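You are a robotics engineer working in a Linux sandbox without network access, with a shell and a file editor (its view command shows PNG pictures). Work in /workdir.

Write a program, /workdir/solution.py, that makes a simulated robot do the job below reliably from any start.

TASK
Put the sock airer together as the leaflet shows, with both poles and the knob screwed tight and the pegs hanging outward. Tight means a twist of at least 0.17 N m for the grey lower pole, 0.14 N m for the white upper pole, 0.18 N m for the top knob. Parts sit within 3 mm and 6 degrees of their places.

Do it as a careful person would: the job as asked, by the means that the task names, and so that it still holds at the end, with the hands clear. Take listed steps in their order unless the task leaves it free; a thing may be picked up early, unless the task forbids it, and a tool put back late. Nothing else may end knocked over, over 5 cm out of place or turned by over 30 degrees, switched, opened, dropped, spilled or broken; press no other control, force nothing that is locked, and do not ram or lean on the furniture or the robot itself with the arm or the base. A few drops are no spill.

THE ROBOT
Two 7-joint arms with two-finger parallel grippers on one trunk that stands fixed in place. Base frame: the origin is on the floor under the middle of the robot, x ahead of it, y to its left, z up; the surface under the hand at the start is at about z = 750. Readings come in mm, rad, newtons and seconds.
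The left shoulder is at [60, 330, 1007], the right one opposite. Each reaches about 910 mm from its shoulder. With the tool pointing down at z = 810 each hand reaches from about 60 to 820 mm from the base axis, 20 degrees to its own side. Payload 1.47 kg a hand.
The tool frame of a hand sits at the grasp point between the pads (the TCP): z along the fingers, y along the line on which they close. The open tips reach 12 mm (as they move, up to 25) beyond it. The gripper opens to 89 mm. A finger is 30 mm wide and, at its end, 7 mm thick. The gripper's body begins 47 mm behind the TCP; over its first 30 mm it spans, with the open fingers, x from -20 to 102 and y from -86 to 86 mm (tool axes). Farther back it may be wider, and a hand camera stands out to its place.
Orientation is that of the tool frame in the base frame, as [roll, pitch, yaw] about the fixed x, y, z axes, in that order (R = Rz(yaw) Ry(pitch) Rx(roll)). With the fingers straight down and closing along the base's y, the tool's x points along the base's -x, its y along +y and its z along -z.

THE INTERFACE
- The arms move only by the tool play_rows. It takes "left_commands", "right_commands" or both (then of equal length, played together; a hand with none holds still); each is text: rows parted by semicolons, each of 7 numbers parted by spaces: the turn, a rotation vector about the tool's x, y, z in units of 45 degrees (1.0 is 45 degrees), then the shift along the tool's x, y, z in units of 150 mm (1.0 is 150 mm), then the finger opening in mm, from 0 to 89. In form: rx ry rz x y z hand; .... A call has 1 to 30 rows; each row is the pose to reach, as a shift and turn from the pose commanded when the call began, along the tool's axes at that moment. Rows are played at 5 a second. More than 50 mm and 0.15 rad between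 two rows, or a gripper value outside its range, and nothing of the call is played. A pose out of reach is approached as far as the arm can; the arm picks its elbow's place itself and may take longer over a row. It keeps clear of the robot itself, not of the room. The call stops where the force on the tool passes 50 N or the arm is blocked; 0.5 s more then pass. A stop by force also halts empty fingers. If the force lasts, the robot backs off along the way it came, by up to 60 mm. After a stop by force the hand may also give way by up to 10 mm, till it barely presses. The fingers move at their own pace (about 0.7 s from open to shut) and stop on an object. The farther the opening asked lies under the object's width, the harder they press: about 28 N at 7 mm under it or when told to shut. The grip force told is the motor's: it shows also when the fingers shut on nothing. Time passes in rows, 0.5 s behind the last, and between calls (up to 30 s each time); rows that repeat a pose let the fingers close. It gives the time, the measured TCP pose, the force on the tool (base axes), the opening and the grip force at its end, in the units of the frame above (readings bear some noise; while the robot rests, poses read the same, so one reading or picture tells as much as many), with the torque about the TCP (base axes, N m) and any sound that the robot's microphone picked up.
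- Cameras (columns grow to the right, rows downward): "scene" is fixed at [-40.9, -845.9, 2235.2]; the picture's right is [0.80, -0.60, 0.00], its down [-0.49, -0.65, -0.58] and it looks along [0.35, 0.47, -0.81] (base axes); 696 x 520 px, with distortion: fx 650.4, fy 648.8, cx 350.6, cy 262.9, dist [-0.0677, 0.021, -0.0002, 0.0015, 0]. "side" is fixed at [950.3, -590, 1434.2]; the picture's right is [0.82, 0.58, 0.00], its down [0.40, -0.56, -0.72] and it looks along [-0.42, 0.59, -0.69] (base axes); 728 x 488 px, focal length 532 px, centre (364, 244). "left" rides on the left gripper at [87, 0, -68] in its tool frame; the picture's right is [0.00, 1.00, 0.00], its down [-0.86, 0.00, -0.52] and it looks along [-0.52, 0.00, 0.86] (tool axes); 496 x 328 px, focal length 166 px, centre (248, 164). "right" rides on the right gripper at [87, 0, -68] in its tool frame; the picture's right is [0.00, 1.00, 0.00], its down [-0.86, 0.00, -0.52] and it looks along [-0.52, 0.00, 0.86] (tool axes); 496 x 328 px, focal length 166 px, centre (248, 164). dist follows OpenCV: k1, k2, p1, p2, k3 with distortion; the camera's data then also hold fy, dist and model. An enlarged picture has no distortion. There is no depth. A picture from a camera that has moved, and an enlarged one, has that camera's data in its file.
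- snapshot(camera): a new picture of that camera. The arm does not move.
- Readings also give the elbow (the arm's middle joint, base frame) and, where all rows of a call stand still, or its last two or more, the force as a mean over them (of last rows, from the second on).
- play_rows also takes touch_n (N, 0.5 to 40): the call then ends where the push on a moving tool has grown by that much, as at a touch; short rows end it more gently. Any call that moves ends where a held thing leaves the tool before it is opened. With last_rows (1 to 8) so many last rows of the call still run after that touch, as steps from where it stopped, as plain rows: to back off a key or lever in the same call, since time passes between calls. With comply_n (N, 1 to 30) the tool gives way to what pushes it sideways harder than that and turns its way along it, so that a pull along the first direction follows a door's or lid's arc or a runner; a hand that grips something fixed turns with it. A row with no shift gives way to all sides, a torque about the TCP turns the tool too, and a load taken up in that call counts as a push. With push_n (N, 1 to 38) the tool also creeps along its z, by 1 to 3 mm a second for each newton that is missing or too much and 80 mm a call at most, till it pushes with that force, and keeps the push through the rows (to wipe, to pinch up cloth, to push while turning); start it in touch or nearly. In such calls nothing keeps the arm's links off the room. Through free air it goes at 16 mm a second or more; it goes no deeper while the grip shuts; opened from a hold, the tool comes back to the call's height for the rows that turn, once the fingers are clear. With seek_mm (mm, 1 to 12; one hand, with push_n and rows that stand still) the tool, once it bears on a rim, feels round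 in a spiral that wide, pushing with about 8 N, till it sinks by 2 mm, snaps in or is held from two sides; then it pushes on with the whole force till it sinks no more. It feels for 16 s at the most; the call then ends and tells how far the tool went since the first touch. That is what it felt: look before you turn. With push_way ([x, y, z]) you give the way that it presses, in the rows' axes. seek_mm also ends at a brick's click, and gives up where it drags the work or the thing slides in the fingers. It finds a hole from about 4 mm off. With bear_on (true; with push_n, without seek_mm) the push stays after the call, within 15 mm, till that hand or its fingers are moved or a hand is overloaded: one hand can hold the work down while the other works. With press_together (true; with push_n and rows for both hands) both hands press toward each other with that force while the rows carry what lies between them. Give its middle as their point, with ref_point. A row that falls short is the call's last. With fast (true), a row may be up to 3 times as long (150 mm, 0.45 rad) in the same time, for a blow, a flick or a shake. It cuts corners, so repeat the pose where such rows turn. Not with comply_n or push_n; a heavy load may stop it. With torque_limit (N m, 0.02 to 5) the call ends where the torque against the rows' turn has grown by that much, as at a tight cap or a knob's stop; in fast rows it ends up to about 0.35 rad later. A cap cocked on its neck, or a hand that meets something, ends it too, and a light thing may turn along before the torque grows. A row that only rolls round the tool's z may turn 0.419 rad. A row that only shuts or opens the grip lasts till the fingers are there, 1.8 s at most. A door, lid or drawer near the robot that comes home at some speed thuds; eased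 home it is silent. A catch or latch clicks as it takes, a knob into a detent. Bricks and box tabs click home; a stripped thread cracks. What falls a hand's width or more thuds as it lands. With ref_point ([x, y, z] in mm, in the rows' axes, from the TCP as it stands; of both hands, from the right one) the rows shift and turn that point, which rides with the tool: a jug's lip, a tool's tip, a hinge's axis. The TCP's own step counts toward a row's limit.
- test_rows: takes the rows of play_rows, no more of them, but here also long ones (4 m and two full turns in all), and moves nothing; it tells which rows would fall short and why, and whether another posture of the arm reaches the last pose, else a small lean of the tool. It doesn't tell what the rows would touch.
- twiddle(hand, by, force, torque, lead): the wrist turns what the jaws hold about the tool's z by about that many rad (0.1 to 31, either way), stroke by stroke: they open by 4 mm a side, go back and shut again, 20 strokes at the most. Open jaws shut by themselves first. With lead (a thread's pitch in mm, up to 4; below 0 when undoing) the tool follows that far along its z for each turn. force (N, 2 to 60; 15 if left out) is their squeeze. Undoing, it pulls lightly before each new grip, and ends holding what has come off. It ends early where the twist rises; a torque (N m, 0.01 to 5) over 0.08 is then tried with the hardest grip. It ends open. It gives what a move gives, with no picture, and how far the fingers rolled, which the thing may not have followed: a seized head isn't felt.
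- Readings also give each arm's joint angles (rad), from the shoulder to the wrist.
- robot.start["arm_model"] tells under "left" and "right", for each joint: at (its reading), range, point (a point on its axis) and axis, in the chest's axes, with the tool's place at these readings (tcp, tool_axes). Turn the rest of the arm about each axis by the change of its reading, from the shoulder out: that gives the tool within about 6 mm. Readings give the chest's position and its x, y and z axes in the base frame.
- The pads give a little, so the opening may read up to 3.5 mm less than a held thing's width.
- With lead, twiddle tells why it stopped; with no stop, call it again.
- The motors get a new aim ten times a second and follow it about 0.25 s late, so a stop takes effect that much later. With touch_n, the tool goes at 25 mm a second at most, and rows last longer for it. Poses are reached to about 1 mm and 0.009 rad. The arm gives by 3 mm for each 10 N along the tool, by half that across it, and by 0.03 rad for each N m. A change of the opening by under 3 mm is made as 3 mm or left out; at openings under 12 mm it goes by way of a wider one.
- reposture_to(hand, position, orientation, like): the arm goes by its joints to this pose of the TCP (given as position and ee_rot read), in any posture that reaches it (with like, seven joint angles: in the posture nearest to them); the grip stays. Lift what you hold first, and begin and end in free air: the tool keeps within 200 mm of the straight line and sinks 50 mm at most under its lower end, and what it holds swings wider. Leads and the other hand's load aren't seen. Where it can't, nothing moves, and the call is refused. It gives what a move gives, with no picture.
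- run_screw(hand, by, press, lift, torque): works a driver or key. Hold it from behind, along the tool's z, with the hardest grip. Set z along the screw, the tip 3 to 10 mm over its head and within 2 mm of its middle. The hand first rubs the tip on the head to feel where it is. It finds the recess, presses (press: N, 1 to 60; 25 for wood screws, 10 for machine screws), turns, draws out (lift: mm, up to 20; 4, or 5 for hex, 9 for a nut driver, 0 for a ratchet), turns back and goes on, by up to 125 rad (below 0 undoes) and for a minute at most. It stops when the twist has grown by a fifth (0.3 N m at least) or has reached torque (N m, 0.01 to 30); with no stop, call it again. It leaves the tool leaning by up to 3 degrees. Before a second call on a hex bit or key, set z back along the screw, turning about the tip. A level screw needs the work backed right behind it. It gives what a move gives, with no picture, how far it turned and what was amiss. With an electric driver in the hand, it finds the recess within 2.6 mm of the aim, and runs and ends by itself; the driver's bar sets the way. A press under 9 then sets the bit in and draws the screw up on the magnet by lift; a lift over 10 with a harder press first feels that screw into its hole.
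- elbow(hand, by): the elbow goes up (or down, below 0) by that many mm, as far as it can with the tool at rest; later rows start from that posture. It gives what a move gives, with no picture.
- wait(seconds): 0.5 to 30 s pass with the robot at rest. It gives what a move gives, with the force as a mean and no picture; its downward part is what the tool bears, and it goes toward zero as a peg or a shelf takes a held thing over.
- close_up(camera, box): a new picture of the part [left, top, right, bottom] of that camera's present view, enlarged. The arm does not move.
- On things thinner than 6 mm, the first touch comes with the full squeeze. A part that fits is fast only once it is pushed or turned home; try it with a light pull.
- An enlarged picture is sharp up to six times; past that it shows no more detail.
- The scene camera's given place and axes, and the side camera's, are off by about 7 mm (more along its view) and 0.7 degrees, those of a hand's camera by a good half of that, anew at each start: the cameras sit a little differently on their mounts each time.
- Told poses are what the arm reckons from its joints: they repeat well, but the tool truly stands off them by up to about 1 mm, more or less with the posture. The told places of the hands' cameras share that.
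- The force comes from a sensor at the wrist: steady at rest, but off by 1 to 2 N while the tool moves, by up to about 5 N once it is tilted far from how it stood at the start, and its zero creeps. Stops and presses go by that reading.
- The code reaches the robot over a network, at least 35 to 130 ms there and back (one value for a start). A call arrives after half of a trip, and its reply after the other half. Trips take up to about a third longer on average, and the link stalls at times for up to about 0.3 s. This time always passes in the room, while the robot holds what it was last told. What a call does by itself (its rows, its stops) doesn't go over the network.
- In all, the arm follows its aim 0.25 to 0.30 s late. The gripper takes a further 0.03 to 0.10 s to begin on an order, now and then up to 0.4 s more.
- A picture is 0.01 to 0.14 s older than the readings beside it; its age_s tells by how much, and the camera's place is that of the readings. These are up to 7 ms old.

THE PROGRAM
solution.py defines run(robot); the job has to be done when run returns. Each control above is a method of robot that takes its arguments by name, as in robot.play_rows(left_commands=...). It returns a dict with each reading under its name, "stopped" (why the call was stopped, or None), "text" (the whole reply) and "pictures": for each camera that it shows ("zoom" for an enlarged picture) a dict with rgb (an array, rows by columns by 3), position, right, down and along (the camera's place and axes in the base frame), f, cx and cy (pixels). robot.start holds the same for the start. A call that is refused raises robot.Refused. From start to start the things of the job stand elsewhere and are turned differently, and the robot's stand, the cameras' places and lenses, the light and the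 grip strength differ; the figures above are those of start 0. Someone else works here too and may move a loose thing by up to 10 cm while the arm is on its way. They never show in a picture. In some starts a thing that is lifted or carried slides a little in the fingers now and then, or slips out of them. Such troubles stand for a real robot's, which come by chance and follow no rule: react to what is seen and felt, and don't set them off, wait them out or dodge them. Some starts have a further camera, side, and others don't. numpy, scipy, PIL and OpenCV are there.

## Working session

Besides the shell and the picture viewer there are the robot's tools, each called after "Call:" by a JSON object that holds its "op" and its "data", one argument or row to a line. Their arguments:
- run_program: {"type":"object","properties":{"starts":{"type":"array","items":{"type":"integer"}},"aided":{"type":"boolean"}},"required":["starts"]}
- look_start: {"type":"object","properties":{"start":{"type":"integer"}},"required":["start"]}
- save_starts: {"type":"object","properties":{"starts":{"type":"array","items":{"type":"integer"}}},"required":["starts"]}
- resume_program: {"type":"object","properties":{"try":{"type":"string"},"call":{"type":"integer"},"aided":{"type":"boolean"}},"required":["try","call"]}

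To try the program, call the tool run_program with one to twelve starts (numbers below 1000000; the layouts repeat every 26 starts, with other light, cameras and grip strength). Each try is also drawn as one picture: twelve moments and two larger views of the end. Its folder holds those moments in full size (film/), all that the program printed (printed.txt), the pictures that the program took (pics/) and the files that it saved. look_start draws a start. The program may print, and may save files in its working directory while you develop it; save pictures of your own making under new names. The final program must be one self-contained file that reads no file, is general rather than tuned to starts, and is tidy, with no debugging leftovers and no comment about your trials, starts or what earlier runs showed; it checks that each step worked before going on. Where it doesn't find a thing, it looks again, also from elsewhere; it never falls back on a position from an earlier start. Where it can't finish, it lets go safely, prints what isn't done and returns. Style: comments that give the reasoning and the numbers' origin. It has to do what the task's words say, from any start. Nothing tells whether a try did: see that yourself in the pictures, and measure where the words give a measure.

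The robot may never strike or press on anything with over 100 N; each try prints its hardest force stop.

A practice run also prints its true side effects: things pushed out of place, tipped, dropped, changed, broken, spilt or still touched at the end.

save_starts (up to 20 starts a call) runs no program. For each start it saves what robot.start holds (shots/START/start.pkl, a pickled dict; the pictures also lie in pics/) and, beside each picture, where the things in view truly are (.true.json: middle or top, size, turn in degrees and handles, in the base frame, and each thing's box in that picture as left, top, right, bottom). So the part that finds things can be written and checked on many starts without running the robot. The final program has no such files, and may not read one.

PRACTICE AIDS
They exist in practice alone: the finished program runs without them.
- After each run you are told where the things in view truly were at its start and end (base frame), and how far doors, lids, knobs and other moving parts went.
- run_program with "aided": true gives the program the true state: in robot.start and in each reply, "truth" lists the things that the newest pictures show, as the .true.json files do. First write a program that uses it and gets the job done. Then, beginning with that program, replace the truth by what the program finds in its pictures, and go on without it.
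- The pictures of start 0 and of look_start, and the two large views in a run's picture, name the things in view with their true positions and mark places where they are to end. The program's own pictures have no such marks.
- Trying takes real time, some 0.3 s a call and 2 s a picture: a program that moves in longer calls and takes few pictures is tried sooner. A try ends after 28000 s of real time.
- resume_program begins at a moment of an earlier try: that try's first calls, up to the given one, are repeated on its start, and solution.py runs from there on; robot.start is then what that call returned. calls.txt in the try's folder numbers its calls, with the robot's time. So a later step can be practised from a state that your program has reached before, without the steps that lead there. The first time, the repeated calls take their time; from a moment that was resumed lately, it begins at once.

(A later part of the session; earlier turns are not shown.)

```bash
cd /workdir; cat src/d_robot.py src/e_scene.py src/f_grasps.py
```

```text
# ----------------------------------------------------------------------------------------
# The robot: kinematics, and one hand with its camera.
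# ----------------------------------------------------------------------------------------
DOWN = pose(R=np.diag([1.0, -1, -1]))       # fingers down, camera on the side away from the robot
CAMERA_MOUNT = frame_zy((86.6, 0, -67.5), (-0.5178, 0, 0.8555), (-0.8555, 0, -0.5178))
LOOKING_DOWN = frame_zy((0, 0, 0), -Z, -X) @ inv(CAMERA_MOUNT)
PICTURE, FOCAL = np.array([496, 328]), 166.1
# Balls that enclose an arm: column, shoulder, upper arm, elbow, forearm, wrist, flange.
LIMB_RADII = np.array([75, 75, 110, 85, 75, 80, 115, 85, 75, 65, 65, 65, 70, 85, 65, 55, 50])
WIDE_OPEN = 89


class Trouble(Exception):
    """A step went wrong; a new attempt may mend it."""


class Chain:
    """An arm's kinematics, from the model that the robot gives at the start."""

    def __init__(self, start, side):
        model = start["arm_model"][side]
        chest = pose(start["chest position"], np.transpose(start["chest axes"]))
        self.at, self.range = np.array(model["at"]), np.array(model["range"])
        self.points, self.axes = apply(chest, model["point"]), unit(model["axis"] @ chest[:3, :3].T)
        tool = chest @ pose(model["tcp"], np.transpose(model["tool_axes"]))
        self.tool = frame_zy(tool[:3, 3], tool[:3, 2], tool[:3, 1])

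    def forward(self, q):
        """The tool's pose, and a point and the direction of each joint's axis."""
        R, t, points, axes = np.eye(3), np.zeros(3), np.empty((7, 3)), np.empty((7, 3))
        for i, vector in enumerate(self.axes * (q - self.at)[:, None]):
            points[i], axes[i] = R @ self.points[i] + t, R @ self.axes[i]
            R = R @ cv2.Rodrigues(vector)[0]
            t = points[i] - R @ self.points[i]
        return pose(t, R) @ self.tool, points, axes

    def limbs(self, q):
        """The middles of the balls that enclose the arm."""
        T, points, axes = self.forward(q)
        shoulder, upper, elbow, wrist = points[[1, 2, 3, 5]]
        fore = wrist + axes[4] * (axes[4] @ (elbow - wrist))
        return np.vstack([shoulder - np.outer((180, 90), Z), shoulder + np.outer((0, 0.35, 0.6, 0.85), upper - shoulder),
                          elbow, fore + np.outer(np.arange(7) / 6, wrist - fore), apply(T, np.outer((-260, -205, -160), Z))])

    def solve(self, T, q):
        """Damped Newton steps from q. The third joint stays, which keeps the elbow's side."""
        for _ in range(30):
            now, points, axes = self.forward(q)
            spin = cv2.Rodrigues(T[:3, :3] @ now[:3, :3].T)[0][:, 0]
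            error = np.concatenate([(T - now)[:3, 3] / 300, spin])
            if np.abs(error).max() < 3e-4:
                return q
            J = np.vstack([cross(axes, now[:3, 3] - points).T / 300, axes.T]) * (1, 1, 0, 1, 1, 1, 1)
            step = J.T @ np.linalg.solve(J @ J.T + 1e-3 * np.eye(6), error)
            q = q + step * min(1, 0.6 / np.abs(step).max())
        return None

    def easy(self, q):
        """Whether rows can be trusted there: off the stops, with the elbow and wrist not straight."""
        return (q is not None and (q > self.range[:, 0] + 0.15).all() and (q < self.range[:, 1] - 0.15).all()
                and 0.6 < q[3] < 2.85 and 0.3 < abs(q[5]) < 2.7)

    def may_reach(self, T, spare=0.0):
        """A quick test: the wrist, 250 mm behind the TCP, is at most 725 mm from the shoulder."""
        return math.dist(T[:3, 3] - 250 * T[:3, 2], self.points[1]) < 725 - spare

    def posture(self, T, *then, swivels=(0.0, 0.8, -0.8)):
        """Easy joint angles for T, from which the poses then are reached as well; or None."""
        if not all(map(self.may_reach, (T, *then))):
            return None
        wrist = apply(T, -250 * Z) - self.points[1]
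        bearing = np.arctan2(wrist[1], wrist[0]) * self.axes[0, 2]
        for swivel in swivels:
            q = self.solve(T, np.array([bearing - swivel / 2, 0.1, swivel, 1.7, 0, 1.2, 0]))
            if q is not None:
                q[[4, 6]] = wrap(q[[4, 6]])
                if self.easy(q) and all(self.easy(self.solve(other, q)) for other in then):
                    return q
        return None


class Hand(Frame):
    """T is the tool's pose as measured, aim the one commanded, from which rows are reckoned."""

    def __init__(self, robot, side):
        super().__init__(np.eye(4))
        self.robot, self.side, self.sign = robot, side, 1 if side == "left" else -1
        self.chain, self.mount, self.gains = Chain(robot.start, side), Frame(CAMERA_MOUNT), 1.0
        self.shoulder = self.chain.points[1]
        self.home = shift(350, 440 * self.sign, 1080) @ turn(0.3 * self.sign * Z) @ DOWN
        self.home_joints = self.chain.posture(self.home)
        self.other = self.held = self.grasp = None
        self.read(robot.start)
        self.aim, self.opening, self.swaying = self.T, min(self.width, WIDE_OPEN), True

    def read(self, reply):
        position, rot, self.q, self.force, self.torque = (
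            np.array(reply[f"{self.side}_{key}"], float)
            for key in ("position", "ee_rot", "joint angles", "force", "wrist_torque"))
        T = pose(position, Rotation.from_euler("xyz", rot).as_matrix())
        if np.abs(T - self.T).max() > 0.15:
            self.station = Frame(T)
        self.T, self.width = T, reply[self.side + "_grip_width"]
        self.body, self.limbs = Body(gripper(round(self.width)), T), self.chain.limbs(self.q)

    @contextlib.contextmanager
    def supposed(self, q):
        """For planning: within this, the arm counts as standing at those joint angles."""
        real = self.q, self.T, self.body, self.limbs
        self.q, self.T, self.limbs = q, self.chain.forward(q)[0], self.chain.limbs(q)
        self.body = Body(self.body.shape, self.T)
        yield
        self.q, self.T, self.body, self.limbs = real

    def call(self, control, aim=None, **arguments):
        reply = getattr(self.robot, control)(**arguments)
        self.read(reply)
        self.other.read(reply)
        short = aim is None or reply["stopped"] or "push_n" in arguments or "out of reach" in reply["text"]
        self.aim = self.T if short else aim
        self.swaying = self.other.swaying = control != "wait"
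        trace(self, control, arguments, reply)  #DEV
        return reply

    def play(self, poses, opening=None, **options):
        """Plays the poses as rows, and tells why they were stopped, if they were."""
        self.opening = self.opening if opening is None else np.clip(opening, 0, WIDE_OPEN)
        steps = [inv(self.aim) @ T for T in poses]
        rows = [(*turn_of(D) / (45 * DEG), *D[:3, 3] / 150, self.opening) for D in steps]
        options[self.side + "_commands"] = ";".join(" ".join(f"{v:.5f}" for v in row) for row in rows)
        return self.call("play_rows", poses[-1], **options)["stopped"]

    def line(self, T, step=40.0, **options):
        """Goes straight to T by rows of at most step mm and 0.14 rad."""
        far, turned = apart(self.aim, T)
        n = int(max(far / step, turned / 0.14)) + 1
        poses = [between(self.aim, T, (i + 1) / n) for i in range(n)]
        for i in range(0, n, 30):
            if stopped := self.play(poses[i:i + 30], **options):
                return stopped
        return None

    def fingers(self, opening):
        return self.play([self.aim], opening)

    def settle(self):
        """After a move the arm sways for most of a second, by up to half a degree, and more than it reads."""
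        if self.swaying:
            self.call("wait", self.aim, seconds=0.5)

    def trim(self, T, **options):
        """Goes to T and takes out what the arm falls short. The height matters least."""
        for _ in range(4):
            stopped = self.line(T @ inv(self.T) @ self.aim, **options)
            self.settle()
            if stopped or close(shift(z=(T - self.T)[2, 3] * 0.7) @ self.T, T, 0.3, 0.007):
                break

    def swing_to(self, q):
        """Goes straight in the joints, in pieces short enough that the tool's arc is never refused."""
        for joints in np.linspace(self.q, q, int(np.abs(q - self.q)[:6].max() / 0.8) + 2)[1:]:
            T = self.chain.forward(joints)[0]
            try:
                stopped = self.call("reposture_to", T, hand=self.side, position=T[:3, 3].tolist(), like=joints.tolist(),
                                    orientation=Rotation.from_matrix(T[:3, :3]).as_euler("xyz").tolist())["stopped"]
            except self.robot.Refused:
                note("refused", T[:3, 3], self.q, joints, sys.exc_info()[1])  #DEV
                stopped = next(filter(None, (self.line(self.chain.forward(part)[0], touch_n=15)
                                             for part in np.linspace(self.q, joints, 5)[1:])), None)
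            if stopped:
                return stopped
        return None

    def look(self, point=None, radius=0.0):
        """The camera's whole view, or the part round a point enlarged; None if that is out of view."""
        self.settle()
        half = 1.0
        if point is not None:
            c = apply(inv(self.T @ self.mount.T), point)
            pixel = PICTURE / 2 + FOCAL * c[:2] / max(c[2], 1)
            if not (0 < pixel[0] < PICTURE[0] and 0 < pixel[1] < PICTURE[1]):
                return None
            half = max(FOCAL * radius * norm(c) / c[2] ** 2 / PICTURE[1], 1 / 12)      # sharp up to six times
        if half > 0.45:
            picture = self.robot.snapshot(camera=self.side)["pictures"][self.side]
        else:
            pixel = np.clip(pixel, half * PICTURE, (1 - half) * PICTURE)
            box = np.r_[pixel - half * PICTURE, pixel + half * PICTURE].round().astype(int).tolist()
            picture = self.robot.close_up(camera=self.side, box=box)["pictures"]["zoom"]
        fingers = Body(gripper(round(self.width), whole=False), np.eye(4), self.station)
        view = View(picture, self.station, self.mount, self.gains, [fingers, self.other.body])
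        keep(self, picture, view)  #DEV
        return view


def gaze(point, far, bearing, lean, roll=0.0):
    """The tool pose whose camera looks at point from that far and that bearing, lean off the vertical.

    At roll 0 the hand stays on the robot's side of the camera, where its joints are easiest.
    """
    way = -np.array([np.cos(bearing) * np.sin(lean), np.sin(bearing) * np.sin(lean), np.cos(lean)])
    return pose(point - far * way) @ swing(-Z, way) @ turn(roll * Z) @ LOOKING_DOWN


@functools.cache
def gazes(far, lean):
    return [gaze(np.zeros(3), far, bearing * DEG, lean * DEG, roll * DEG) for bearing in range(0, 360, 30) for roll in range(0, 360, 60)]


# ----------------------------------------------------------------------------------------
# The scene: what stands where, and how the hands get about in it and look at it.
# ----------------------------------------------------------------------------------------
class Scene:
    def __init__(self, robot):
        self.left, self.right = self.hands = Hand(robot, "left"), Hand(robot, "right")
        self.left.other, self.right.other = self.right, self.left
        self.fixtures, self.loose, self.fitted = [], [], []
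        self.last_seen = []                 # the shapes and places of parts that have gone missing
        self.misses = []                    # tool poses at which a grasp has failed
        self.random = np.random.default_rng(0)
        self.airer = Frame(np.eye(4))       # the foot's middle; it turns with the hub

    @property
    def bodies(self):
        return self.fixtures + self.loose + self.fitted

    @property
    def things(self):
        """The bodies, less those that only stand for room to keep out of."""
        return [body for body in self.bodies if body.shape.tint]

    @property
    def held(self):
        return [hand.held for hand in self.hands if hand.held]

    def hands_for(self, point):
        """Both hands, that on the point's side of the airer first."""
        return self.hands[::1 if point[1] > self.airer.T[1, 3] else -1]

    def edge_distance(self, point):
        """How far a point lies within the table's near edges."""
        return min(point[:2] - self.rack.T[:2, 3] - TABLE_CORNER)

    def obstacles(self, hand, but=()):
        """All that a hand may meet or that may block its view, the other hand included."""
        return [body for body in (*self.bodies, hand.other.body, hand.other.held) if body and body not in but]

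    # -- clearance --
    @staticmethod
    def gap(movers, obstacles, far=30.0, enough=-1.0):
        """The least distance of the movers from the table and the obstacles; the search ends under enough."""
        gap = min(far, *(mover.lowest - TABLE_Z for mover in movers))
        for mover, body in itertools.product(movers, obstacles):
            if gap < enough:
                break
            gap = min(gap, mover.gap(body, max(gap, 1.0)))
        return gap

    def limb_gap(self, hand, q, with_other=True):
        limbs = hand.chain.limbs(q)
        large = [body for body in self.bodies if body.shape.radius > 40] + [hand.other.body] * with_other
        gaps = [limbs[:, 2] - TABLE_Z + 1e3 * (limbs[:, 0] < 200)] + [body.distance(limbs, 200) for body in large]
        if with_other:
            theirs, mine = hand.other.limbs, Body(hand.body.shape, hand.chain.forward(q)[0])
            gaps += [(norm(limbs[:, None] - theirs) - LIMB_RADII).min(1), mine.distance(theirs, 200)]
        return (np.min(gaps, 0) - LIMB_RADII).min()

    def hand_gap(self, hand, q, far, with_other=True, enough=-1.0):
        """The clearance of an arm, its hand and what that holds at these joint angles."""
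        T = hand.chain.forward(q)[0]
        movers = [Body(hand.body.shape, T)] + ([Body(hand.held.shape, T @ hand.held.T)] if hand.held else [])
        gap = self.gap(movers, self.obstacles(hand) if with_other else self.bodies, far, enough)
        return gap if gap < enough else min(gap, self.limb_gap(hand, q, with_other))

    # -- getting about --
    def route(self, hand, T, q, with_other=True, detours=0):
        """The joint angles at the ends of legs that lead to T, each straight in the joints; or None.

        At either end the hand rises no more than it must: straight up, slanting away from the
        airer, or out to its own side. In between it goes straight, by its home, or by a random detour.
        """
        ends = [(end, joints, self.hand_gap(hand, joints, 25, with_other)) for end, joints in ((hand.T, hand.q), (T, q))]
        rises = [(0, 0, 0), (30, 0, 90)] + [(up, up * slant, 0) for up in (50, 110, 180, 270) for slant in (0, 0.5)]
        vias = [hand.home_joints, *filter(hand.chain.easy, (hand.q + q) / 2 + self.random.normal(0, 0.5, (detours, 7)))]

        @functools.cache
        def stop(end, rise):
            if end is None:
                return vias[rise]
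            place, joints, _ = ends[end]
            away, inward = (unit(way * (1, 1, 0)) for way in ((place - self.airer.T)[:3, 3], hand.shoulder - place[:3, 3]))
            for back in (0, 60, 140) if any(rise) else ():
                raised = pose(rise @ np.array([Z, away, hand.sign * Y]) + back * inward) @ place
                for solved in (hand.chain.solve(raised, joints), hand.chain.posture(raised)):
                    if hand.chain.easy(solved):
                        return solved
            return None if any(rise) else joints

        @functools.cache
        def clear(a, b):
            qa, qb = stop(*a), stop(*b)
            if qa is None or qb is None:
                return False
            n = int((apart(*(hand.chain.forward(joints)[0] for joints in (qa, qb)))[0] + 150 * np.abs(qb - qa).max()) / 25) + 2
            for share in sorted(np.arange(1, n + 1) / n, key=lambda share: abs(share - 0.5)):
                joints = qa + (qb - qa) * share
                place = hand.chain.forward(joints)[0]
                # Near an end that is itself cramped, the way need only open out.
                need = min(22, *(gap - 4 + 0.1 * apart(place, end)[0] for end, _, gap in ends))
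                if self.hand_gap(hand, joints, 25, with_other, need) < need:
                    return False
            return True

        pairs = sorted(itertools.product(rises, repeat=2), key=lambda pair: np.sum(np.multiply(pair, (1, 2, 1.5))))
        for via, (first, last) in itertools.product([[]] + [[(None, i)] for i in range(len(vias))], pairs):
            stops = list(dict.fromkeys([(0, rises[0]), (0, first), *via, (1, last), (1, rises[0])]))
            if all(clear(a, b) for a, b in sorted(zip(stops, stops[1:]), key=lambda leg: leg[0][0] != leg[1][0])):
                return [stop(*key) for key in stops[1:]]
        return None

    def follow(self, hand, legs):
        for joints in legs or ():
            if np.abs(joints - hand.q).max() > 0.02 and (stopped := hand.swing_to(joints)):
                raise Trouble(f"the {hand.side} hand was stopped on its way: {stopped}")
        return bool(legs)

    def travel(self, hand, T, q):
        """Takes the hand through free air to T, after sending the other one home if it is in the way."""
        def send_home(which, detours=0):
            return self.follow(which, self.route(which, which.home, which.home_joints, detours=detours))

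        free = self.hand_gap(hand, q, 25) >= self.hand_gap(hand, q, 25, False) or hand.other.held
        if free and self.follow(hand, self.route(hand, T, q)):
            return
        for detours in (0, 80):
            if not send_home(hand.other, detours) and send_home(hand, detours):     # they hem each other in
                send_home(hand.other, detours)
            if self.follow(hand, self.route(hand, T, q, detours=detours)):
                return
        note("no way", hand.T, hand.q, self.hand_gap(hand, hand.q, 25), self.limb_gap(hand, hand.q), T, q, self.hand_gap(hand, q, 25), self.limb_gap(hand, q))  #DEV
        raise Trouble(f"no clear way for the {hand.side} hand")

    def go_home(self, hand):
        self.travel(hand, hand.home, hand.home_joints)

    def visit(self, hand, T, q, need):
        """Travels to T if the hand has need mm of room there and a way to it; tells whether it did."""
        if q is None or self.hand_gap(hand, q, need + 5, False) < need or not self.route(hand, T, q, False):
            return False
        self.travel(hand, T, q)
        return True

    # -- looking --
    def viewpoints(self, hand, point, far=230, apart_from=(), but=(), leans=(12, 30, 45), spread=50):
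        """Poses and joints with a clear view of point: the nearest first that are spread degrees off the eyes given."""
        choices = [hand.T] + [pose(point) @ T for more in (0, 70) for lean in leans for T in gazes(far + more, lean)]
        cameras = np.array(choices) @ hand.mount.T
        sights = cameras[:, :3, 3] - point
        crowded = sum(np.maximum(0, spread - angle(sights, eye - point) / DEG) for eye in apart_from)
        aside = np.maximum(0, angle(-sights, cameras[:, :3, 2]) / DEG - 30) + np.maximum(0, min(leans) - angle(sights, Z) / DEG)
        distance, turned = np.transpose([apart(hand.T, T) for T in choices])
        across = np.maximum(0, 90 - hand.sign * (np.array(choices) @ (0, 0, -250, 1))[:, 1])    # of the wrist
        costs = (12 * (crowded + aside) + 2 * np.maximum(0, norm(sights) - far) + 3 * across
                 + distance / 2 + 70 * turned + 60 * (distance > 1))
        blockers = [body for body in self.obstacles(hand, but) if body.distance(point[None])[0] > 6 or body is hand.other.body]
        for i in np.argsort(costs):
            T, eye = choices[i], cameras[i, :3, 3]
            if not hand.chain.may_reach(T) or (norm(np.linspace(eye, point, 12)[:, None] - hand.other.limbs) < LIMB_RADII).any():
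                continue
            if not any(body.hides(eye, point[None], 2).any() for body in (*blockers, Body(gripper(round(hand.width), False), T))):
                q = hand.chain.posture(T, swivels=[0.0]) if i else hand.q
                if not i or q is not None and self.hand_gap(hand, q, 35, enough=30) >= 30:
                    yield T, q

    def look_round(self, hand, point, radius, count, far=230, but=(), seen=(), **more):
        """Enlarged views of a point from several sides, other than those that it has been seen from."""
        views = []
        for _ in range(count):
            for T, q in itertools.islice(self.viewpoints(hand, point, far, [v.eye for v in (*seen, *views)], but, **more), 25):
                if q is hand.q or self.route(hand, T, q):
                    self.travel(hand, T, q)
                    views += filter(None, [hand.look(point, radius)])
                    break
        return views

    def overview(self, hand, eye, lean):
        """A wide view from about that place, leaning forward by lean degrees; None if there is no getting there."""
        for more in ((0, 0, 0), (30, 0, 0), (0, 0, 40), (-40, 0, 80), (60, 0, 80), (-100, 0, 110)):
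            T = gaze(np.add(eye, more), 0, np.pi, lean * DEG)
            if self.visit(hand, T, hand.chain.posture(T), 30):
                return hand.look()
        return None


# ----------------------------------------------------------------------------------------
# The ways to hold each part. A final grasp is one with which the part can be fitted; from
# any other, the part is passed to the other hand.
# ----------------------------------------------------------------------------------------
class Grasp:
    def __init__(self, T, width, cost=0.0, final=False):
        self.T, self.width, self.cost, self.final = T, width, cost, final
        self.pads = apply(T, (tip_of(width) - 6) * Z)

    def spun(self, spin):
        return Grasp(spin @ self.T, self.width, self.cost, self.final)


@functools.cache
def spins_of(shape):
    """The turns about its axis that make no difference to holding or fitting a part."""
    return [turn(yaw * DEG * Z) for yaw in range(0, 1 if shape in (ARM, PEG) else 360, 20)]


def pinches(point, closing, width, tilts, depth, cost=0.0, final=False, aside=0.0):
    """Grasps from the part's top, tilted about the closing line, with the tips depth beyond point."""
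    grasps = []
    for tilt, k in itertools.product(tilts, (1, -1)):
        top = X if closing[2] == 1 else unit(closing * closing[2] - Z)
        approach = apply(turn(closing * tilt * DEG), top)
        tcp = point + approach * (depth - tip_of(width)) + aside * cross(closing, approach)
        grasps.append(Grasp(frame_zy(tcp, approach, k * closing), width, cost, final))
    return grasps


def peg_grasps():
    """A peg lies any way up, so each pair of its faces is tried from all round. The less of
    the faces the pads cover, the more a grasp costs."""
    faces = (((16.95, -4.5, -40), (16.95, 4.5, -14), X, 9.9, 0.0),      # the jaws, across
             ((12, 0, -40), (21.9, 0, -15), Y, 9.9, 0.0),               # the jaws, as they close
             ((-6.5, 0, 0), (6.5, 0, 16), Y, 13, 0.0),                  # the socket
             ((7.7, -6.5, 0), (7.7, 6.5, 16), X, 28.4, 0.0),            # the socket and the handles
             ((12, 0, 10), (21.9, 0, 18), Y, 16.8, 0.7))                # the handles' ends, on which it can swing
    depths = [(6.5, 0), (3, 0), (-1, 0)] + [(d, k * a) for d, a in ((6.5, 7), (3, 7), (1, 8), (2.5, 12)) for k in (1, -1)]
    grasps = []
    for (low, high, closing, width, cost), (depth, aside) in itertools.product(faces, depths):
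        face = lattice(low, high, 1.0).reshape(-1, 3)
        for grasp in pinches(np.add(low, high) / 2, closing, width, np.arange(16) * 22.5, depth, cost, aside=aside):
            x, _, z = apply(inv(grasp.T), face).T
            area = np.sum((np.abs(x) < 15) & (z < tip_of(width)))
            if area > 35 and Body(gripper(width, False), grasp.T).distance(PEG.wire).min() > -0.3:
                grasp.cost += 100 / area
                grasp.final = bool(grasp.T[2, 2] < -0.3 and area > 60 and not cost)
                grasps.append(grasp)
    return grasps


@functools.cache
def grasps_of(shape):
    if shape is DISH:       # wider than the hand opens: by the wall, which leans out by 14 degrees
        rim = np.array([59.4, 0, 18]), apply(turn(14 * DEG * Y), X), 3
        return pinches(*rim, [0], 11, 0, True) + pinches(*rim, [20, -20], 6, 1, True)
    if shape is LOWER:
        return (pinches(70 * Z, Y, 24, [0], 28, 0, True) + pinches(52 * Z, Y, 24, [25, 45], 12, 0, True)
                + pinches(52 * Z, Y, 24, [70, 90], 9, 0.5, True) + pinches(16 * Z, Y, 24, [90, 115], 8, 0.5))
    if shape is UPPER:      # from straight above, its rod ends 3 mm short of the palm
        return (pinches(64 * Z, Y, 22, [0], 11, 0, True) + pinches(46 * Z, Y, 22, [45], 10, 0, True)
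                + pinches(46 * Z, Y, 22, [70, 90], 8, 0.5, True) + pinches(16 * Z, Y, 22, [90, 115], 7, 0.5))
    if shape is HUB:
        return (pinches(28 * Z, Y, 80, [0], 18, 0, True) + pinches(20 * Z, Y, 80, [20, 40], 8, 0.5, True)
                + pinches(14 * Z, Y, 80, [135, 180], 0, 1) + pinches(np.array([-28, 0, 14]), Z, 28, [0], 6, 2))
    if shape is DISC:       # by the boss, or across the plate
        return (pinches(16 * Z, Y, 28, [0], 10, 0, True) + pinches(11 * Z, Y, 28, [10, 20, 35], 2.5, 0.5, True, 9)
                + pinches(2 * Z, Y, 68, [180], 6, 1))
    if shape is KNOB:
        return (pinches(20 * Z, Y, 30.4, [0], 15, 0, True) + pinches(12 * Z, Y, 30.4, [10, 20, 35], 4, 0.5, True, 8)
                + pinches(5 * Z, Y, 30.4, [90], 10, 1, False, 12) + pinches(0 * Z, Y, 30.4, [180], 8, 1)
                + pinches(20 * Z, Y, 30.4, [0], 8, 1, True))
    if shape is ARM:        # across the bar, between the rack's two rails; if it has fallen, by the bar's ends
        return [*(grasp for x, tilts, depth, cost in ((42, [0], 8, 0), (42, [20, -20, 35, -35], 8, 0.3), (50, [0, 25, -25], 8, 1))
                  for grasp in pinches(np.array([x, 0, 5]), Y, 8, tilts, depth, cost, True)),
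                *(grasp for x in (21, 77) for grasp in pinches(np.array([x, 0, 4.9]), Z, 9.8, [90, -90], 2, 2))]
    return peg_grasps()
```

```bash
cd /workdir; cat src/b_shapes.py
```

```text
# ----------------------------------------------------------------------------------------
# The things. Their sizes were measured on enlarged pictures; a part's z is up as it is fitted.
# ----------------------------------------------------------------------------------------
TABLE_Z = 750.0
TABLE_CORNER = np.array([-200, -240])           # its front right one, from the rack
BOARD_THICK = 8.0
ACROSS = pose(R=np.column_stack([Y, Z, X]))     # for outlines drawn in y and z
SIXTHS = [turn(Z * k * 60 * DEG) for k in range(6)]


def with_stud(shape, z0, z1):
    """An M8 stud with a chamfered end."""
    shape.prism(circle(8)[:, :2] * 4.1, z0, z1 - 1, edges=False).ring(2.95, z1, 1)
    shape.tubes.append((4.09, z0 + 1, z1 - 2))
    return shape.done()


def make_foot():
    s = Shape("foot", "dark", 3).prism(circle(24)[:, :2] * 74, 0, 13.5, edges=False)
    s.prism(circle(12)[:, :2] * 55, 13, 16, edges=False)
    return with_stud(s.ring(74.85, 0, -1, 1, 2.9).ring(74.85, 13.6, 1, 1, 1.8), 16, 34)


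def make_dish():
    s = Shape("dish", "blue", 3).prism(circle(24)[:, :2] * 56, 0, 3, edges=False)
    for k in range(18):
        s.prism([(54, 0), (55.5, 0), (59.8, 18), (58, 18)], -10, 10, turn(Z * k * 20 * DEG) @ ACROSS, edges=False)
    return s.ring(56.3, 0, -1).ring(61.1, 18, 1).ring(58, 18, 1, -1).ring(4.4, 4, 1, -1).done()


def make_hub():
    s = Shape("hub", "teal").prism(circle(24)[:, :2] * 40, 0, 28, edges=False).ring(40, 0, -1).ring(4.4, 28, 1, -1)
    s.tubes.append((40, 0, 16))
    a = np.linspace(9, 51, 12) * DEG
    for T in SIXTHS:
        out, side, way = T[:3, 0], T[:3, 1], apply(T, np.column_stack([np.cos(a), np.sin(a), 0 * a]))
        s.edge(way * 40 + 28 * Z, cross(Z, way), Z, way).line(*apply(T, [(12.1, -4, 28), (12.1, 4, 28)]), Z, out)
        for k in (-1, 1):
            s.line(*apply(T, [(13, 4.3 * k, 28), (39, 4.3 * k, 28)]), Z, -k * side)
    return s.done()


def make_arm():
    """x runs outward from the hook's middle; z is 0 on the bar's underside."""
    s = Shape("arm", "white").box(-2.9, 103.9, -4, 4, 0, 9.8, rounding=0.6)
    return s.box(-2.9, 3, -4, 4, -18, 0, rounding=0.6).box(95.1, 100.9, -2.9, 2.9, 9.8, 24.8, rounding=0.6).join()


def make_peg():
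    """The origin is in the square socket's lower mouth; the clip is on the +x side."""
    s = Shape("peg", "orange", 1.5).box(-6.5, 6.5, -6.5, 6.5, 0, 15.9, rounding=0.6)
    s.box(6.5, 13, -3.8, 3.8, 5.5, 11.9, rounding=0.6)
    jaw = [(2.7, -41.3), (4.2, -39.3), (4.95, -15)]
    s.prism(jaw + [(-y, z) for y, z in jaw[::-1]], 12, 21.9, ACROSS, 0.4)
    for k in (1, -1):
        s.prism([(0.3 * k, -15), (4.95 * k, -15), (8.4 * k, 17.85), (5.85 * k, 17.85)][::k], 12, 21.9, ACROSS, 0.4)
    s.join()
    for (z, up), (u, v) in itertools.product(((0, -Z), (15.9, Z)), ((X, Y), (Y, X), (-X, Y), (-Y, X))):
        s.line(3.55 * u - 3 * v + z * Z, 3.55 * u + 3 * v + z * Z, up, -u)
    return s.done()


def make_rack():
    """The origin is under the middle of the six arms, which lie 50 mm apart and point along -y."""
    s = Shape("rack", "wood", 4).box(-160, 160, -184, 66, 0, 8).box(-145, 145, -125, -113, 8, 54.5)
    s.box(-145, 145, 28.5, 38.5, 8, 28).box(-145, 145, -29, -19, 8, 28)
    for x in range(-125, 126, 50):
        s.box(x - 3, x + 3, -122, -116, 54.5, 69, edges=False)
        for k in (-1, 1):
            s.box(x + 5 * k, x + 11 * k, 28.5, 38.5, 28, 34, edges=False)
    return s.join()


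def tip_of(opening):
    """How far the fingertips reach beyond the TCP: they swing on 55 mm links, 12 mm open, 25 at most."""
    return np.sqrt(55.0 ** 2 - (opening / 2 - 9) ** 2) - 29.9


@functools.cache
def gripper(opening, whole=True):
    """The hand in the tool frame, or its fingers alone."""
    s, y, z = Shape("hand", "dark", 2.5), opening / 2, tip_of(opening)
    for k in (1, -1):
        s.box(-16, 16, k * y, k * (y + 6.5), z - 38, z, edges=False)
        s.box(-10, 10, k * (y + 6), k * (y + 13), z - 38, z - 7, edges=False)
        links = [(y + 2, z - 37), (13, -72), (46, -90), (y + 50 - opening ** 2 / 900, z - 61 - opening / 5.5),
                 (y + 19, z - 39)]
        s.prism([(k * a, b) for a, b in links][::k], -15, 15, ACROSS, edges=False)
    if not whole:
        return s.done()
    sideways = pose(R=np.column_stack([X, Z, -Y]))
    s.prism([(24, -47), (-24, -47), (-39, -150), (39, -150)], -51, 51, sideways, edges=False)
    s.prism([(90, -50), (70, -62), (30, -115), (36, -130), (98, -90), (110, -72)], -16, 16, sideways, edges=False)
    return s.box(-60, -30, -19, 19, -140, -83, edges=False).done()


def fingertips(opening):
    """The straight parts of the fingertips' outline, as the hand's own camera sees them."""
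    s, y, z = Shape("fingertips", "dark", 1.5), opening / 2 + 0.12, tip_of(opening)
    for k in (1, -1):
        s.box(-10, 10, k * (y + 1), k * (y + 3), z - 30, z - 8, edges=False)
        s.line((-11, k * y, z - 1.25), (11, k * y, z - 1.25), Z, -k * Y)
        s.line((-14.6, k * y, z - 30), (-14.6, k * y, z - 5), -X, -k * Y)
        s.line((16, k * (y + 5.94), z - 13), (16, k * (y + 5.94), z - 5), X, k * Y)
        s.edge([(14.9, k * (y + a), z - 1.15) for a in np.linspace(2.7, 5.1, 6)], Y, X, Z)
    return s.done()


FOOT, DISH, HUB, ARM, PEG, RACK = make_foot(), make_dish(), make_hub(), make_arm(), make_peg(), make_rack()
LOWER = with_stud(Shape("grey pole", "dark").drum(12.05, 0, 70, 0.7), 70, 83)
UPPER = with_stud(Shape("white pole", "white").drum(10.9, 0, 64, 0.7), 64, 122)
DISC = Shape("lock disc", "white").drum(34, 0, 4).drum(14, 4, 16).join().ring(4.4, 16, 1, -1).done()
KNOB = Shape("knob", "teal").drum(15.7, 0, 20, 0.7).ring(4.4, 0, -1, -1).done()      # twelve-sided, taken as round
BOARD = Shape("board", "wood", 5).box(-160, 160, -125, 125, 0, BOARD_THICK).done()
LEAFLET = Shape("leaflet", "white", 6).box(2, 299, -210, 210, -1, 1, T=turn(-60 * DEG * Y)).done()     # A3, on a stand
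# Room to keep out of: the trolley behind the board and the laundry behind the rack, from their middles.
TROLLEY = Shape("trolley", step=20).box(150, 600, 130, 520, 0, 800, edges=False).done()
UNSURVEYED = Shape("parts not yet found", step=20).box(330, 900, -600, 600, 0, 130, edges=False).done()
LAUNDRY = (Shape("laundry", step=20).box(230, 600, -700, -170, 0, 30, edges=False)
           .box(90, 600, -700, -270, 0, 30, edges=False).box(240, 600, -700, -290, 0, 110, edges=False).done())
```

```bash
cd /workdir; cat dev/mock.py; cat dev/st.py; cat dev/pegs.py; cat /tmp/fx.py
```

```text
"""Kinematic stand-in for the robot: python dev/mock.py LAYOUT ; runs /workdir/solution.py in /tmp/mock_N"""
exec(open('/workdir/dev/tools.py').read())
import runpy
SH={s.name:s for s in (FOOT,DISH,HUB,ARM,PEG,RACK,LOWER,UPPER,DISC,KNOB,BOARD,LEAFLET,TROLLEY,LAUNDRY)}
def _vis():
    V={}; cyl=lambda s,r,a,b,n=32:s.prism(circle(n)[:,:2]*r,a,b,edges=False)
    V['foot']=cyl(cyl(Shape(''),74.3,0,13.2,48),4.05,13,33.4,16)
    s=cyl(Shape(''),56.5,0,3.5)
    for k in range(36): s.prism([(54,0),(56.4,0),(60.9,18),(57.9,18)],-5.3,5.3,turn(Z*k*10*DEG)@ACROSS,edges=False)
    V['dish']=s; s=cyl(cyl(Shape(''),40,0,18),12.3,18,28)
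    for T in SIXTHS:
        a=np.linspace(6.17,53.83,6)*DEG; s.prism([(7.45,4.3)]+list(zip(40*np.cos(a),40*np.sin(a))),18,28,T,edges=False)
    V['hub']=s
    for sh in (LOWER,UPPER,DISC,KNOB):
        s=Shape('')
        for c,_,_ in sh.blocks: cyl(s,norm(c[0,:2]),c[:,2].min(),c[:,2].max(),24)
        V[sh.name]=s
    return {k:v.done() for k,v in V.items()}
VIS=_vis(); COL=dict(dark=(45,45,48),blue=(40,70,130),teal=(25,100,95),white=(190,190,185),orange=(150,80,25),wood=(110,88,60))
def render(C,f,c,bodies):
    g=np.stack(np.meshgrid(np.arange(496),np.arange(328)),-1); d=(np.dstack([(g-c+.5)/f,np.ones((328,496))])@C[:3,:3].T).astype('float32'); e=C[:3,3]
    depth=np.where(d[...,2]<0,(750-e[2])/np.minimum(d[...,2],-1e-6),1e9).astype('float32'); im=np.full((328,496,3),112,'float32'); L=unit([.3,.45,.85]); Ci=inv(C)
    for b in bodies:
        if not b.shape.tint: continue
        W=b.world
        for corners,N,o in VIS.get(b.shape.name,b.shape).blocks:
            p=apply(Ci@W,corners)
            if p[:,2].max()<5: continue
            if p[:,2].min()>2:
                u=c+f*p[:,:2]/p[:,2:]; a=np.maximum(0,u.min(0)-1).astype(int); z=np.minimum((496,328),u.max(0)+2).astype(int)
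                if (z<=a).any(): continue
            else: a,z=(0,0),(496,328)
            sl=np.s_[a[1]:z[1],a[0]:z[0]]; Nw=(N@W[:3,:3].T).astype('float32'); gap=(o-N@apply(inv(W),e)).astype('float32'); rate=np.tensordot(Nw,d[sl],(1,2)); rate[rate==0]=1e-9; at=gap[:,None,None]/rate
            en=np.where(rate<0,at,0); t=en.max(0); hit=(t<np.where(rate>0,at,1e9).min(0))&(t<depth[sl])&(t>0)
            depth[sl][hit]=t[hit]; im[sl][hit]=(.7 if b.shape is HUB and corners[:,2].max()<19 else 1)*(.7+.35*(Nw@L))[en[:,hit].argmax(0)][:,None]*np.array(COL[b.shape.tint])*(.3 if b.shape.name=='hand' else 1)
    return np.clip(cv2.GaussianBlur(im,(0,0),.7),0,255).astype('uint8')
_R=np.random.default_rng(int(os.environ.get('SEED',1))); _E={k:(_R.normal(0,.5,(3,7)),_R.uniform(0,6,3)) for k in('left','right')}
def err(h,q): A,p=_E[h.side]; return .6*np.sin(A@q+p)
class Refused(Exception): pass
class Mock:
    Refused=Refused
    def __init__(s,start,bodies):
        s.bodies=bodies; s.clock=0; s.base=start; s.H={}; s.n=0; s.stack=[b for b in bodies if b.shape is FOOT]
        for side in('left','right'):
            h=Frame(np.eye(4)); h.chain=Chain(start,side); h.q=np.array(start[side+'_joint angles']); h.T=h.chain.forward(h.q)[0]; h.w=89; h.held=None; h.side=side; s.H[side]=h
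        s.start={**start,**s.reply()}
    def reply(s,stopped=None,text=''):
        r=dict(clock=s.clock,stopped=stopped,text=text+(stopped or ''),pictures={}); s.n+=1
        for k,h in s.H.items():
            r|={k+'_position':(h.T[:3,3]+err(h,h.q)).round(1),k+'_ee_rot':Rotation.from_matrix(h.T[:3,:3]).as_euler('xyz').round(3),k+'_force':getattr(h,'F',[0,0,0]),k+'_wrist_torque':[0,0,0],k+'_grip_width':round(h.w,1),k+'_grip_force':0,k+'_joint angles':h.q}
        return r
    def check(s,h):
        G=Body(gripper(round(h.w)),h.T); o=s.H['left' if h.side=='right' else 'right']
        for b in s.bodies+[Body(gripper(round(o.w)),o.T)]:
            if b is not h.held and G.gap(b,3)<-2.2: print('MOCK HIT',s.n,h.side,b.shape.name,G.gap(b,3).round(1)); return True
    def seat(s,b):
        F=s.stack[0].world; p=apply(inv(F),b.world[:3,3]); z=SEATS.get(b.shape)
        if z is not None and abs(norm(p[:2])-{ARM:22,PEG:120}.get(b.shape,0))<4 and p[2]>z-5: return p[2]-z,True
        return apply(b.world,b.shape.corners)[:,2].min()-750,False
    def play_rows(s,left_commands=None,right_commands=None,touch_n=None,push_n=None,**kw):
        h=s.H['left' if left_commands else 'right']; rows=np.array([r.split() for r in (left_commands or right_commands).split(';')],float); T0=h.T.copy(); assert len(rows)<=30
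        s.clock+=.7; hit=False
        for r in rows:
            T=T0@pose(r[3:6]*150)@turn(r[:3]*45*DEG); d,a=apart(T,h.T); assert d<=50.1 and a<=.15,(d,a); assert 0<=r[6]<=89
            q=h.chain.solve(T,h.q); q=h.chain.posture(T) if q is None and s.n<6 else q; s.clock+=max(.2,d/25 if touch_n else 0)
            if q is None or (np.abs(q)>3.06).any(): print('MOCK REACH',s.n); return s.reply(text='out of reach')
            down=T[2,3]<h.T[2,3]-.01; h.T,h.q=T,q
            if h.held and h.held.carrier is h and h.held.shape is not FOOT and (touch_n or push_n):
                over,_=s.seat(h.held)
                if over<0 and down or push_n: h.T=shift(z=-over)@h.T; return s.reply(None if push_n else 'touch')
            if h.w==0 and not h.held:
                for b in s.bodies:
                    if b.shape is PEG and Body(gripper(0,False),h.T).gap(b,3)<(2.9 if push_n else 0):
                        if touch_n: return s.reply('touch')
                        if push_n: b.T=shift(*(rows[0][3:6]*150@T0[:3,:3].T)[:2])@b.T
            F=s.stack[0]; p=apply(inv(h.T),apply(F.T,30*Z))
            if len(s.stack)==1 and h.w==20 and abs(p[0])<15 and 6<abs(p[1])<14 and 0<p[2]<25: F.T=shift(*(h.T[:2,1]*(np.sign(p[1])*6-p[1])))@F.T; h.F=10*h.T[:3,1]*np.sign(p[1])
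            else: h.F=[0,0,0]
            s.grip(h,r[6]); hit=hit or s.check(h)
        return s.reply()
    def grip(s,h,o):
        other=s.H['left' if h.side=='right' else 'right']
        if h.held and o>h.w+1:
            b=h.held; h.held=None; W=b.world
            if other.held is b: b.carrier=other; b.T=inv(other.T)@W
            else: b.carrier=None; b.T=W
        if h.held: return
        if o<h.w:
            for b in s.bodies:
                p=apply(inv(h.T)@b.world,dense(b.shape)); t=tip_of(o+7); p=p[(abs(p[:,0])<15)&(abs(p[:,1])<h.w/2+.5)&(p[:,2]<t)&(p[:,2]>t-37)]
                if len(p) and np.ptp(p[:,1])>o:
                    h.w=np.ptp(p[:,1])-.5; h.held=b
                    if b.carrier is None: b.T=shift(y=-(p[:,1].max()+p[:,1].min())/2)@inv(h.T)@b.T; b.carrier=h
                    return
        h.w=o
    def reposture_to(s,hand,position,orientation,like):
        h=s.H[hand]; T=pose(position,Rotation.from_euler('xyz',orientation).as_matrix()); q=h.chain.solve(T,np.array(like)); T=pose(-err(h,q))@T; q=h.chain.solve(T,q); s.clock+=1+np.abs(q-h.q).max()/.8; h.T,h.q=T,q; s.check(h); return s.reply()
    def wait(s,seconds): s.clock+=seconds; return s.reply()
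    def twiddle(s,hand,by,force=15,torque=None,lead=None):
        h=s.H[hand]; s.grip(h,0) if not h.held else 0; s.clock+=20
        if h.held: h.T=shift(z=-s.seat(h.held)[0])@h.T
        s.grip(h,h.w+8); return s.reply(text=TWIDDLE_TEXT)
    def close_up(s,camera,box):
        h=s.H.get(camera,s.H['left']); C=h.T@CAMERA_MOUNT; k=min(496/(box[2]-box[0]),328/(box[3]-box[1])); c=np.array([248,164])+k*(np.array([248,164])-[(box[0]+box[2])/2,(box[1]+box[3])/2]); s.n+=1; s.clock+=.5
        B=s.bodies+[Body(gripper(round(g.w),g is not h),g.T) for g in s.H.values()]
        return dict(pictures=dict(zoom=dict(rgb=render(C,FOCAL*k,c,B),position=C[:3,3]+err(h,h.q),right=C[:3,0],down=C[:3,1],along=C[:3,2],f=FOCAL*k,cx=c[0],cy=c[1])))
    def snapshot(s,camera): return dict(pictures={camera:s.close_up(camera,[0,0,496,328])['pictures']['zoom']})
@functools.cache
def dense(sh):
    p=lattice(sh.low,sh.high,1. if sh.radius<50 else 2.).reshape(-1,3) if sh.radius<100 else sh.wire
    return np.vstack([p[abs(sh.distance(p)+.7)<.7],sh.wire])
SEATS={DISH:16,LOWER:20,UPPER:90,HUB:155,ARM:175,DISC:185,KNOB:201,PEG:185}; TWIDDLE_TEXT='stopped: the twist at the wrist rose to the torque asked for'
if os.path.exists('/workdir/dev/mock_more.py'): exec(open('/workdir/dev/mock_more.py').read())
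if __name__=='__main__':
    n=int(sys.argv[1]); B=[Body(SH[k],T) for k,T in pickle.load(open(f'/workdir/dev/layouts/{n}.pkl','rb'))]
    for b in B:
        if b.shape in (DISH,HUB,DISC,KNOB,LOWER,UPPER) and b.T[2,2]>.99: b.T=shift(*b.T[:2,3],758 if b.T[2,3]>754 else 750)@turn(heading(b.T)*Z)
    os.makedirs(f'/tmp/mock_{n}',exist_ok=True); os.chdir(f'/tmp/mock_{n}'); os.system('rm -f views.pkl')
    M=Mock(pickle.load(open('/workdir/shots/0/start.pkl','rb')),B); G=runpy.run_path('/workdir/solution.py'); cal=G['Survey'].calibrate
    def calibrate(S):
        cal(S)
        for h in S.hands: h.mount.T=CAMERA_MOUNT@pose(_R.normal(0,.2,3))@turn(_R.normal(0,.0007,3))
    G['Survey'].calibrate=calibrate; G['run'](M); print('mock',n,'done: clock %.0f calls %d cpu %.0f'%(M.clock,M.n,time.process_time()))
"""exec: gives job(path) = Job with a saved state, on the mock"""
__name__='st'; exec(open('/workdir/dev/mock.py').read()); os.chdir('/tmp'); exec(compile(open('/workdir/src/z_job.py').read(),'/workdir/src/z_job.py','exec')); exec(open('/workdir/dev/debug.py').read()); _LOG=sys.stdout; trace=keep=lambda *a:None
def job(path):
    d=pickle.load(open(path if path[0]=='/' else '/workdir/runs/'+path,'rb')); B=[Body(SH[n],T) for n,T,q in d['fix']+d['loose']]+[Body(SH[n],d['airer']@T) for n,T,q in d['fitted']]
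    M=Mock(pickle.load(open('/workdir/shots/0/start.pkl','rb')),B); S=Job(M); set_state(S,d)
    for h in S.hands: h.mount.T,h.gains,h.opening=CAMERA_MOUNT,1.,89
    return S
"""python dev/pegs.py SEED N: random peg lies round the rack -> what take() would do"""
import sys; _a=sys.argv[1:]
exec(open('/workdir/dev/st.py').read())
from scipy.spatial import ConvexHull
S=job('011_start4/state_peg6.pkl'); rng=np.random.default_rng(int(_a[0])); step=STEPS[-1]
for b in S.fitted: b.T=S.seats[b]
for h in S.hands:
    q=h.chain.posture(h.home); h.q,h.T,h.limbs=q,h.home,h.chain.limbs(q); h.body=Body(gripper(30),h.T)
H=ConvexHull(PEG.corners).equations; com=np.array([11.5,0,-3.])
def rest(d):
    n=H[np.argmin(np.where(H[:,:3]@d>.1,-(H[:,:3]@com+H[:,3])/np.maximum(H[:,:3]@d,.1),1e9)),:3]; return swing(n,-Z)
LIES=[turn(k*np.pi/2*X)@turn(-k*4*DEG*X) for k in(1,-1)]*2+[rest(-X)]*2+[rest(X)]
def lie():
    while 1:
        T=turn(rng.uniform(0,7)*Z)@LIES[rng.integers(len(LIES))]@pose(-PEG.middle); p=rng.uniform((-200,-230),(230,40)); on=abs(p[0])<160 and p[1]>-184
        b=Body(PEG,S.rack.T@shift(*p,8*on-Body(PEG,T).lowest)@T)
        if Body(PEG,shift(z=1)@b.T).gap(S.rack)>0.3 and S.edge_distance(b.middle)>10 and min(b.gap(o) for o in S.fixtures if o is not S.rack)>10 and not(on and p[1]>-30): return b,p
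_LOG=open('/dev/null','w'); res=[]
class Did(Exception): pass
def pick(hand,body,grasp,T,opening,q): raise Did('pick %s w%d c%.1f f%d tilt%d open%d'%(hand.side[0],grasp.width,grasp.cost,grasp.final,angle(T[:3,2],-Z)/DEG,opening),hand,grasp)
S.pick=pick
def note(*a):
    if a[0]=='DRAG': raise Did('drag',a[3])
for i in range(int(_a[1])):
    b,p=lie(); t=time.process_time(); out=[]
    for k in range(3):
        S.loose=[b]; plan=S.planner(step)
        try: S.take(step,plan)
        except Trouble: out.append('NONE'); break
        except Did as d:
            out.append(d.args[0])
            if out[-1]=='drag': b.T=pose(d.args[1])@b.T; out.append(str(d.args[1][:2].round()))
            else: out.append('passes%d'%min(n for n in range(4) if n==3 or plan(*d.args[1:],n))); break
    print(i,p.round(),'tilt%d axis%d'%(angle(b.T[:3,2],Z)/DEG,np.arctan2(b.T[1,2],b.T[0,2])/DEG),*out,'%.0fs'%(time.process_time()-t),flush=True)
exec(open('/workdir/dev/tools.py').read())
import re,glob
for d in sorted(glob.glob('runs/01[24]_start*')):
    run=d[5:]; V=loadv(run); L=open(f'{d}/log.txt').read().split('=== SAVED survey')[0].split('\n')
    P=lambda l:int(re.search(r' p(\d+)\]',l)[1])
    p0=P([l for l in L if 'calibrated' in l][0]); o=[]
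    st=pickle.load(open(f'{d}/state_survey.pkl','rb')); y=st['airer'][1,3]; t=time.time()
    for side,sh,lo,hi,old in (('left',BOARD,(420,y+150),(750,y+450),st['fix'][1]),('right',RACK,(420,y-350),(750,y-80),st['fix'][2])):
        vs=[v for v in (V[i]() for i in range(p0,p0+18)) if v.f<200 and v.d['side']==side][:3]
        for v in vs: v.own.append(v.other)
        lies=[shift(z=TABLE_Z)@turn(yaw*DEG*Z) for yaw in range(-12,13,3)]
        G=sweep(sh,lies,vs,lo,hi,(),6.,most=3); B=[Body(sh,T) for _,T in G]
        for b in B: fit([b],vs,{b:FLAT},(12,9,6,4,3,2,1))
        o.append('%s old %s %.2f | '%(sh.name,old[1][:2,3].round(),old[2])+' '.join('%.2f/%.2f/%d'%(g[0],b.quality,norm(b.T[:2,3]-old[1][:2,3])) for g,b in zip(G,B)))
    print(run[9:],*o,'%.0fs'%(time.time()-t))
```

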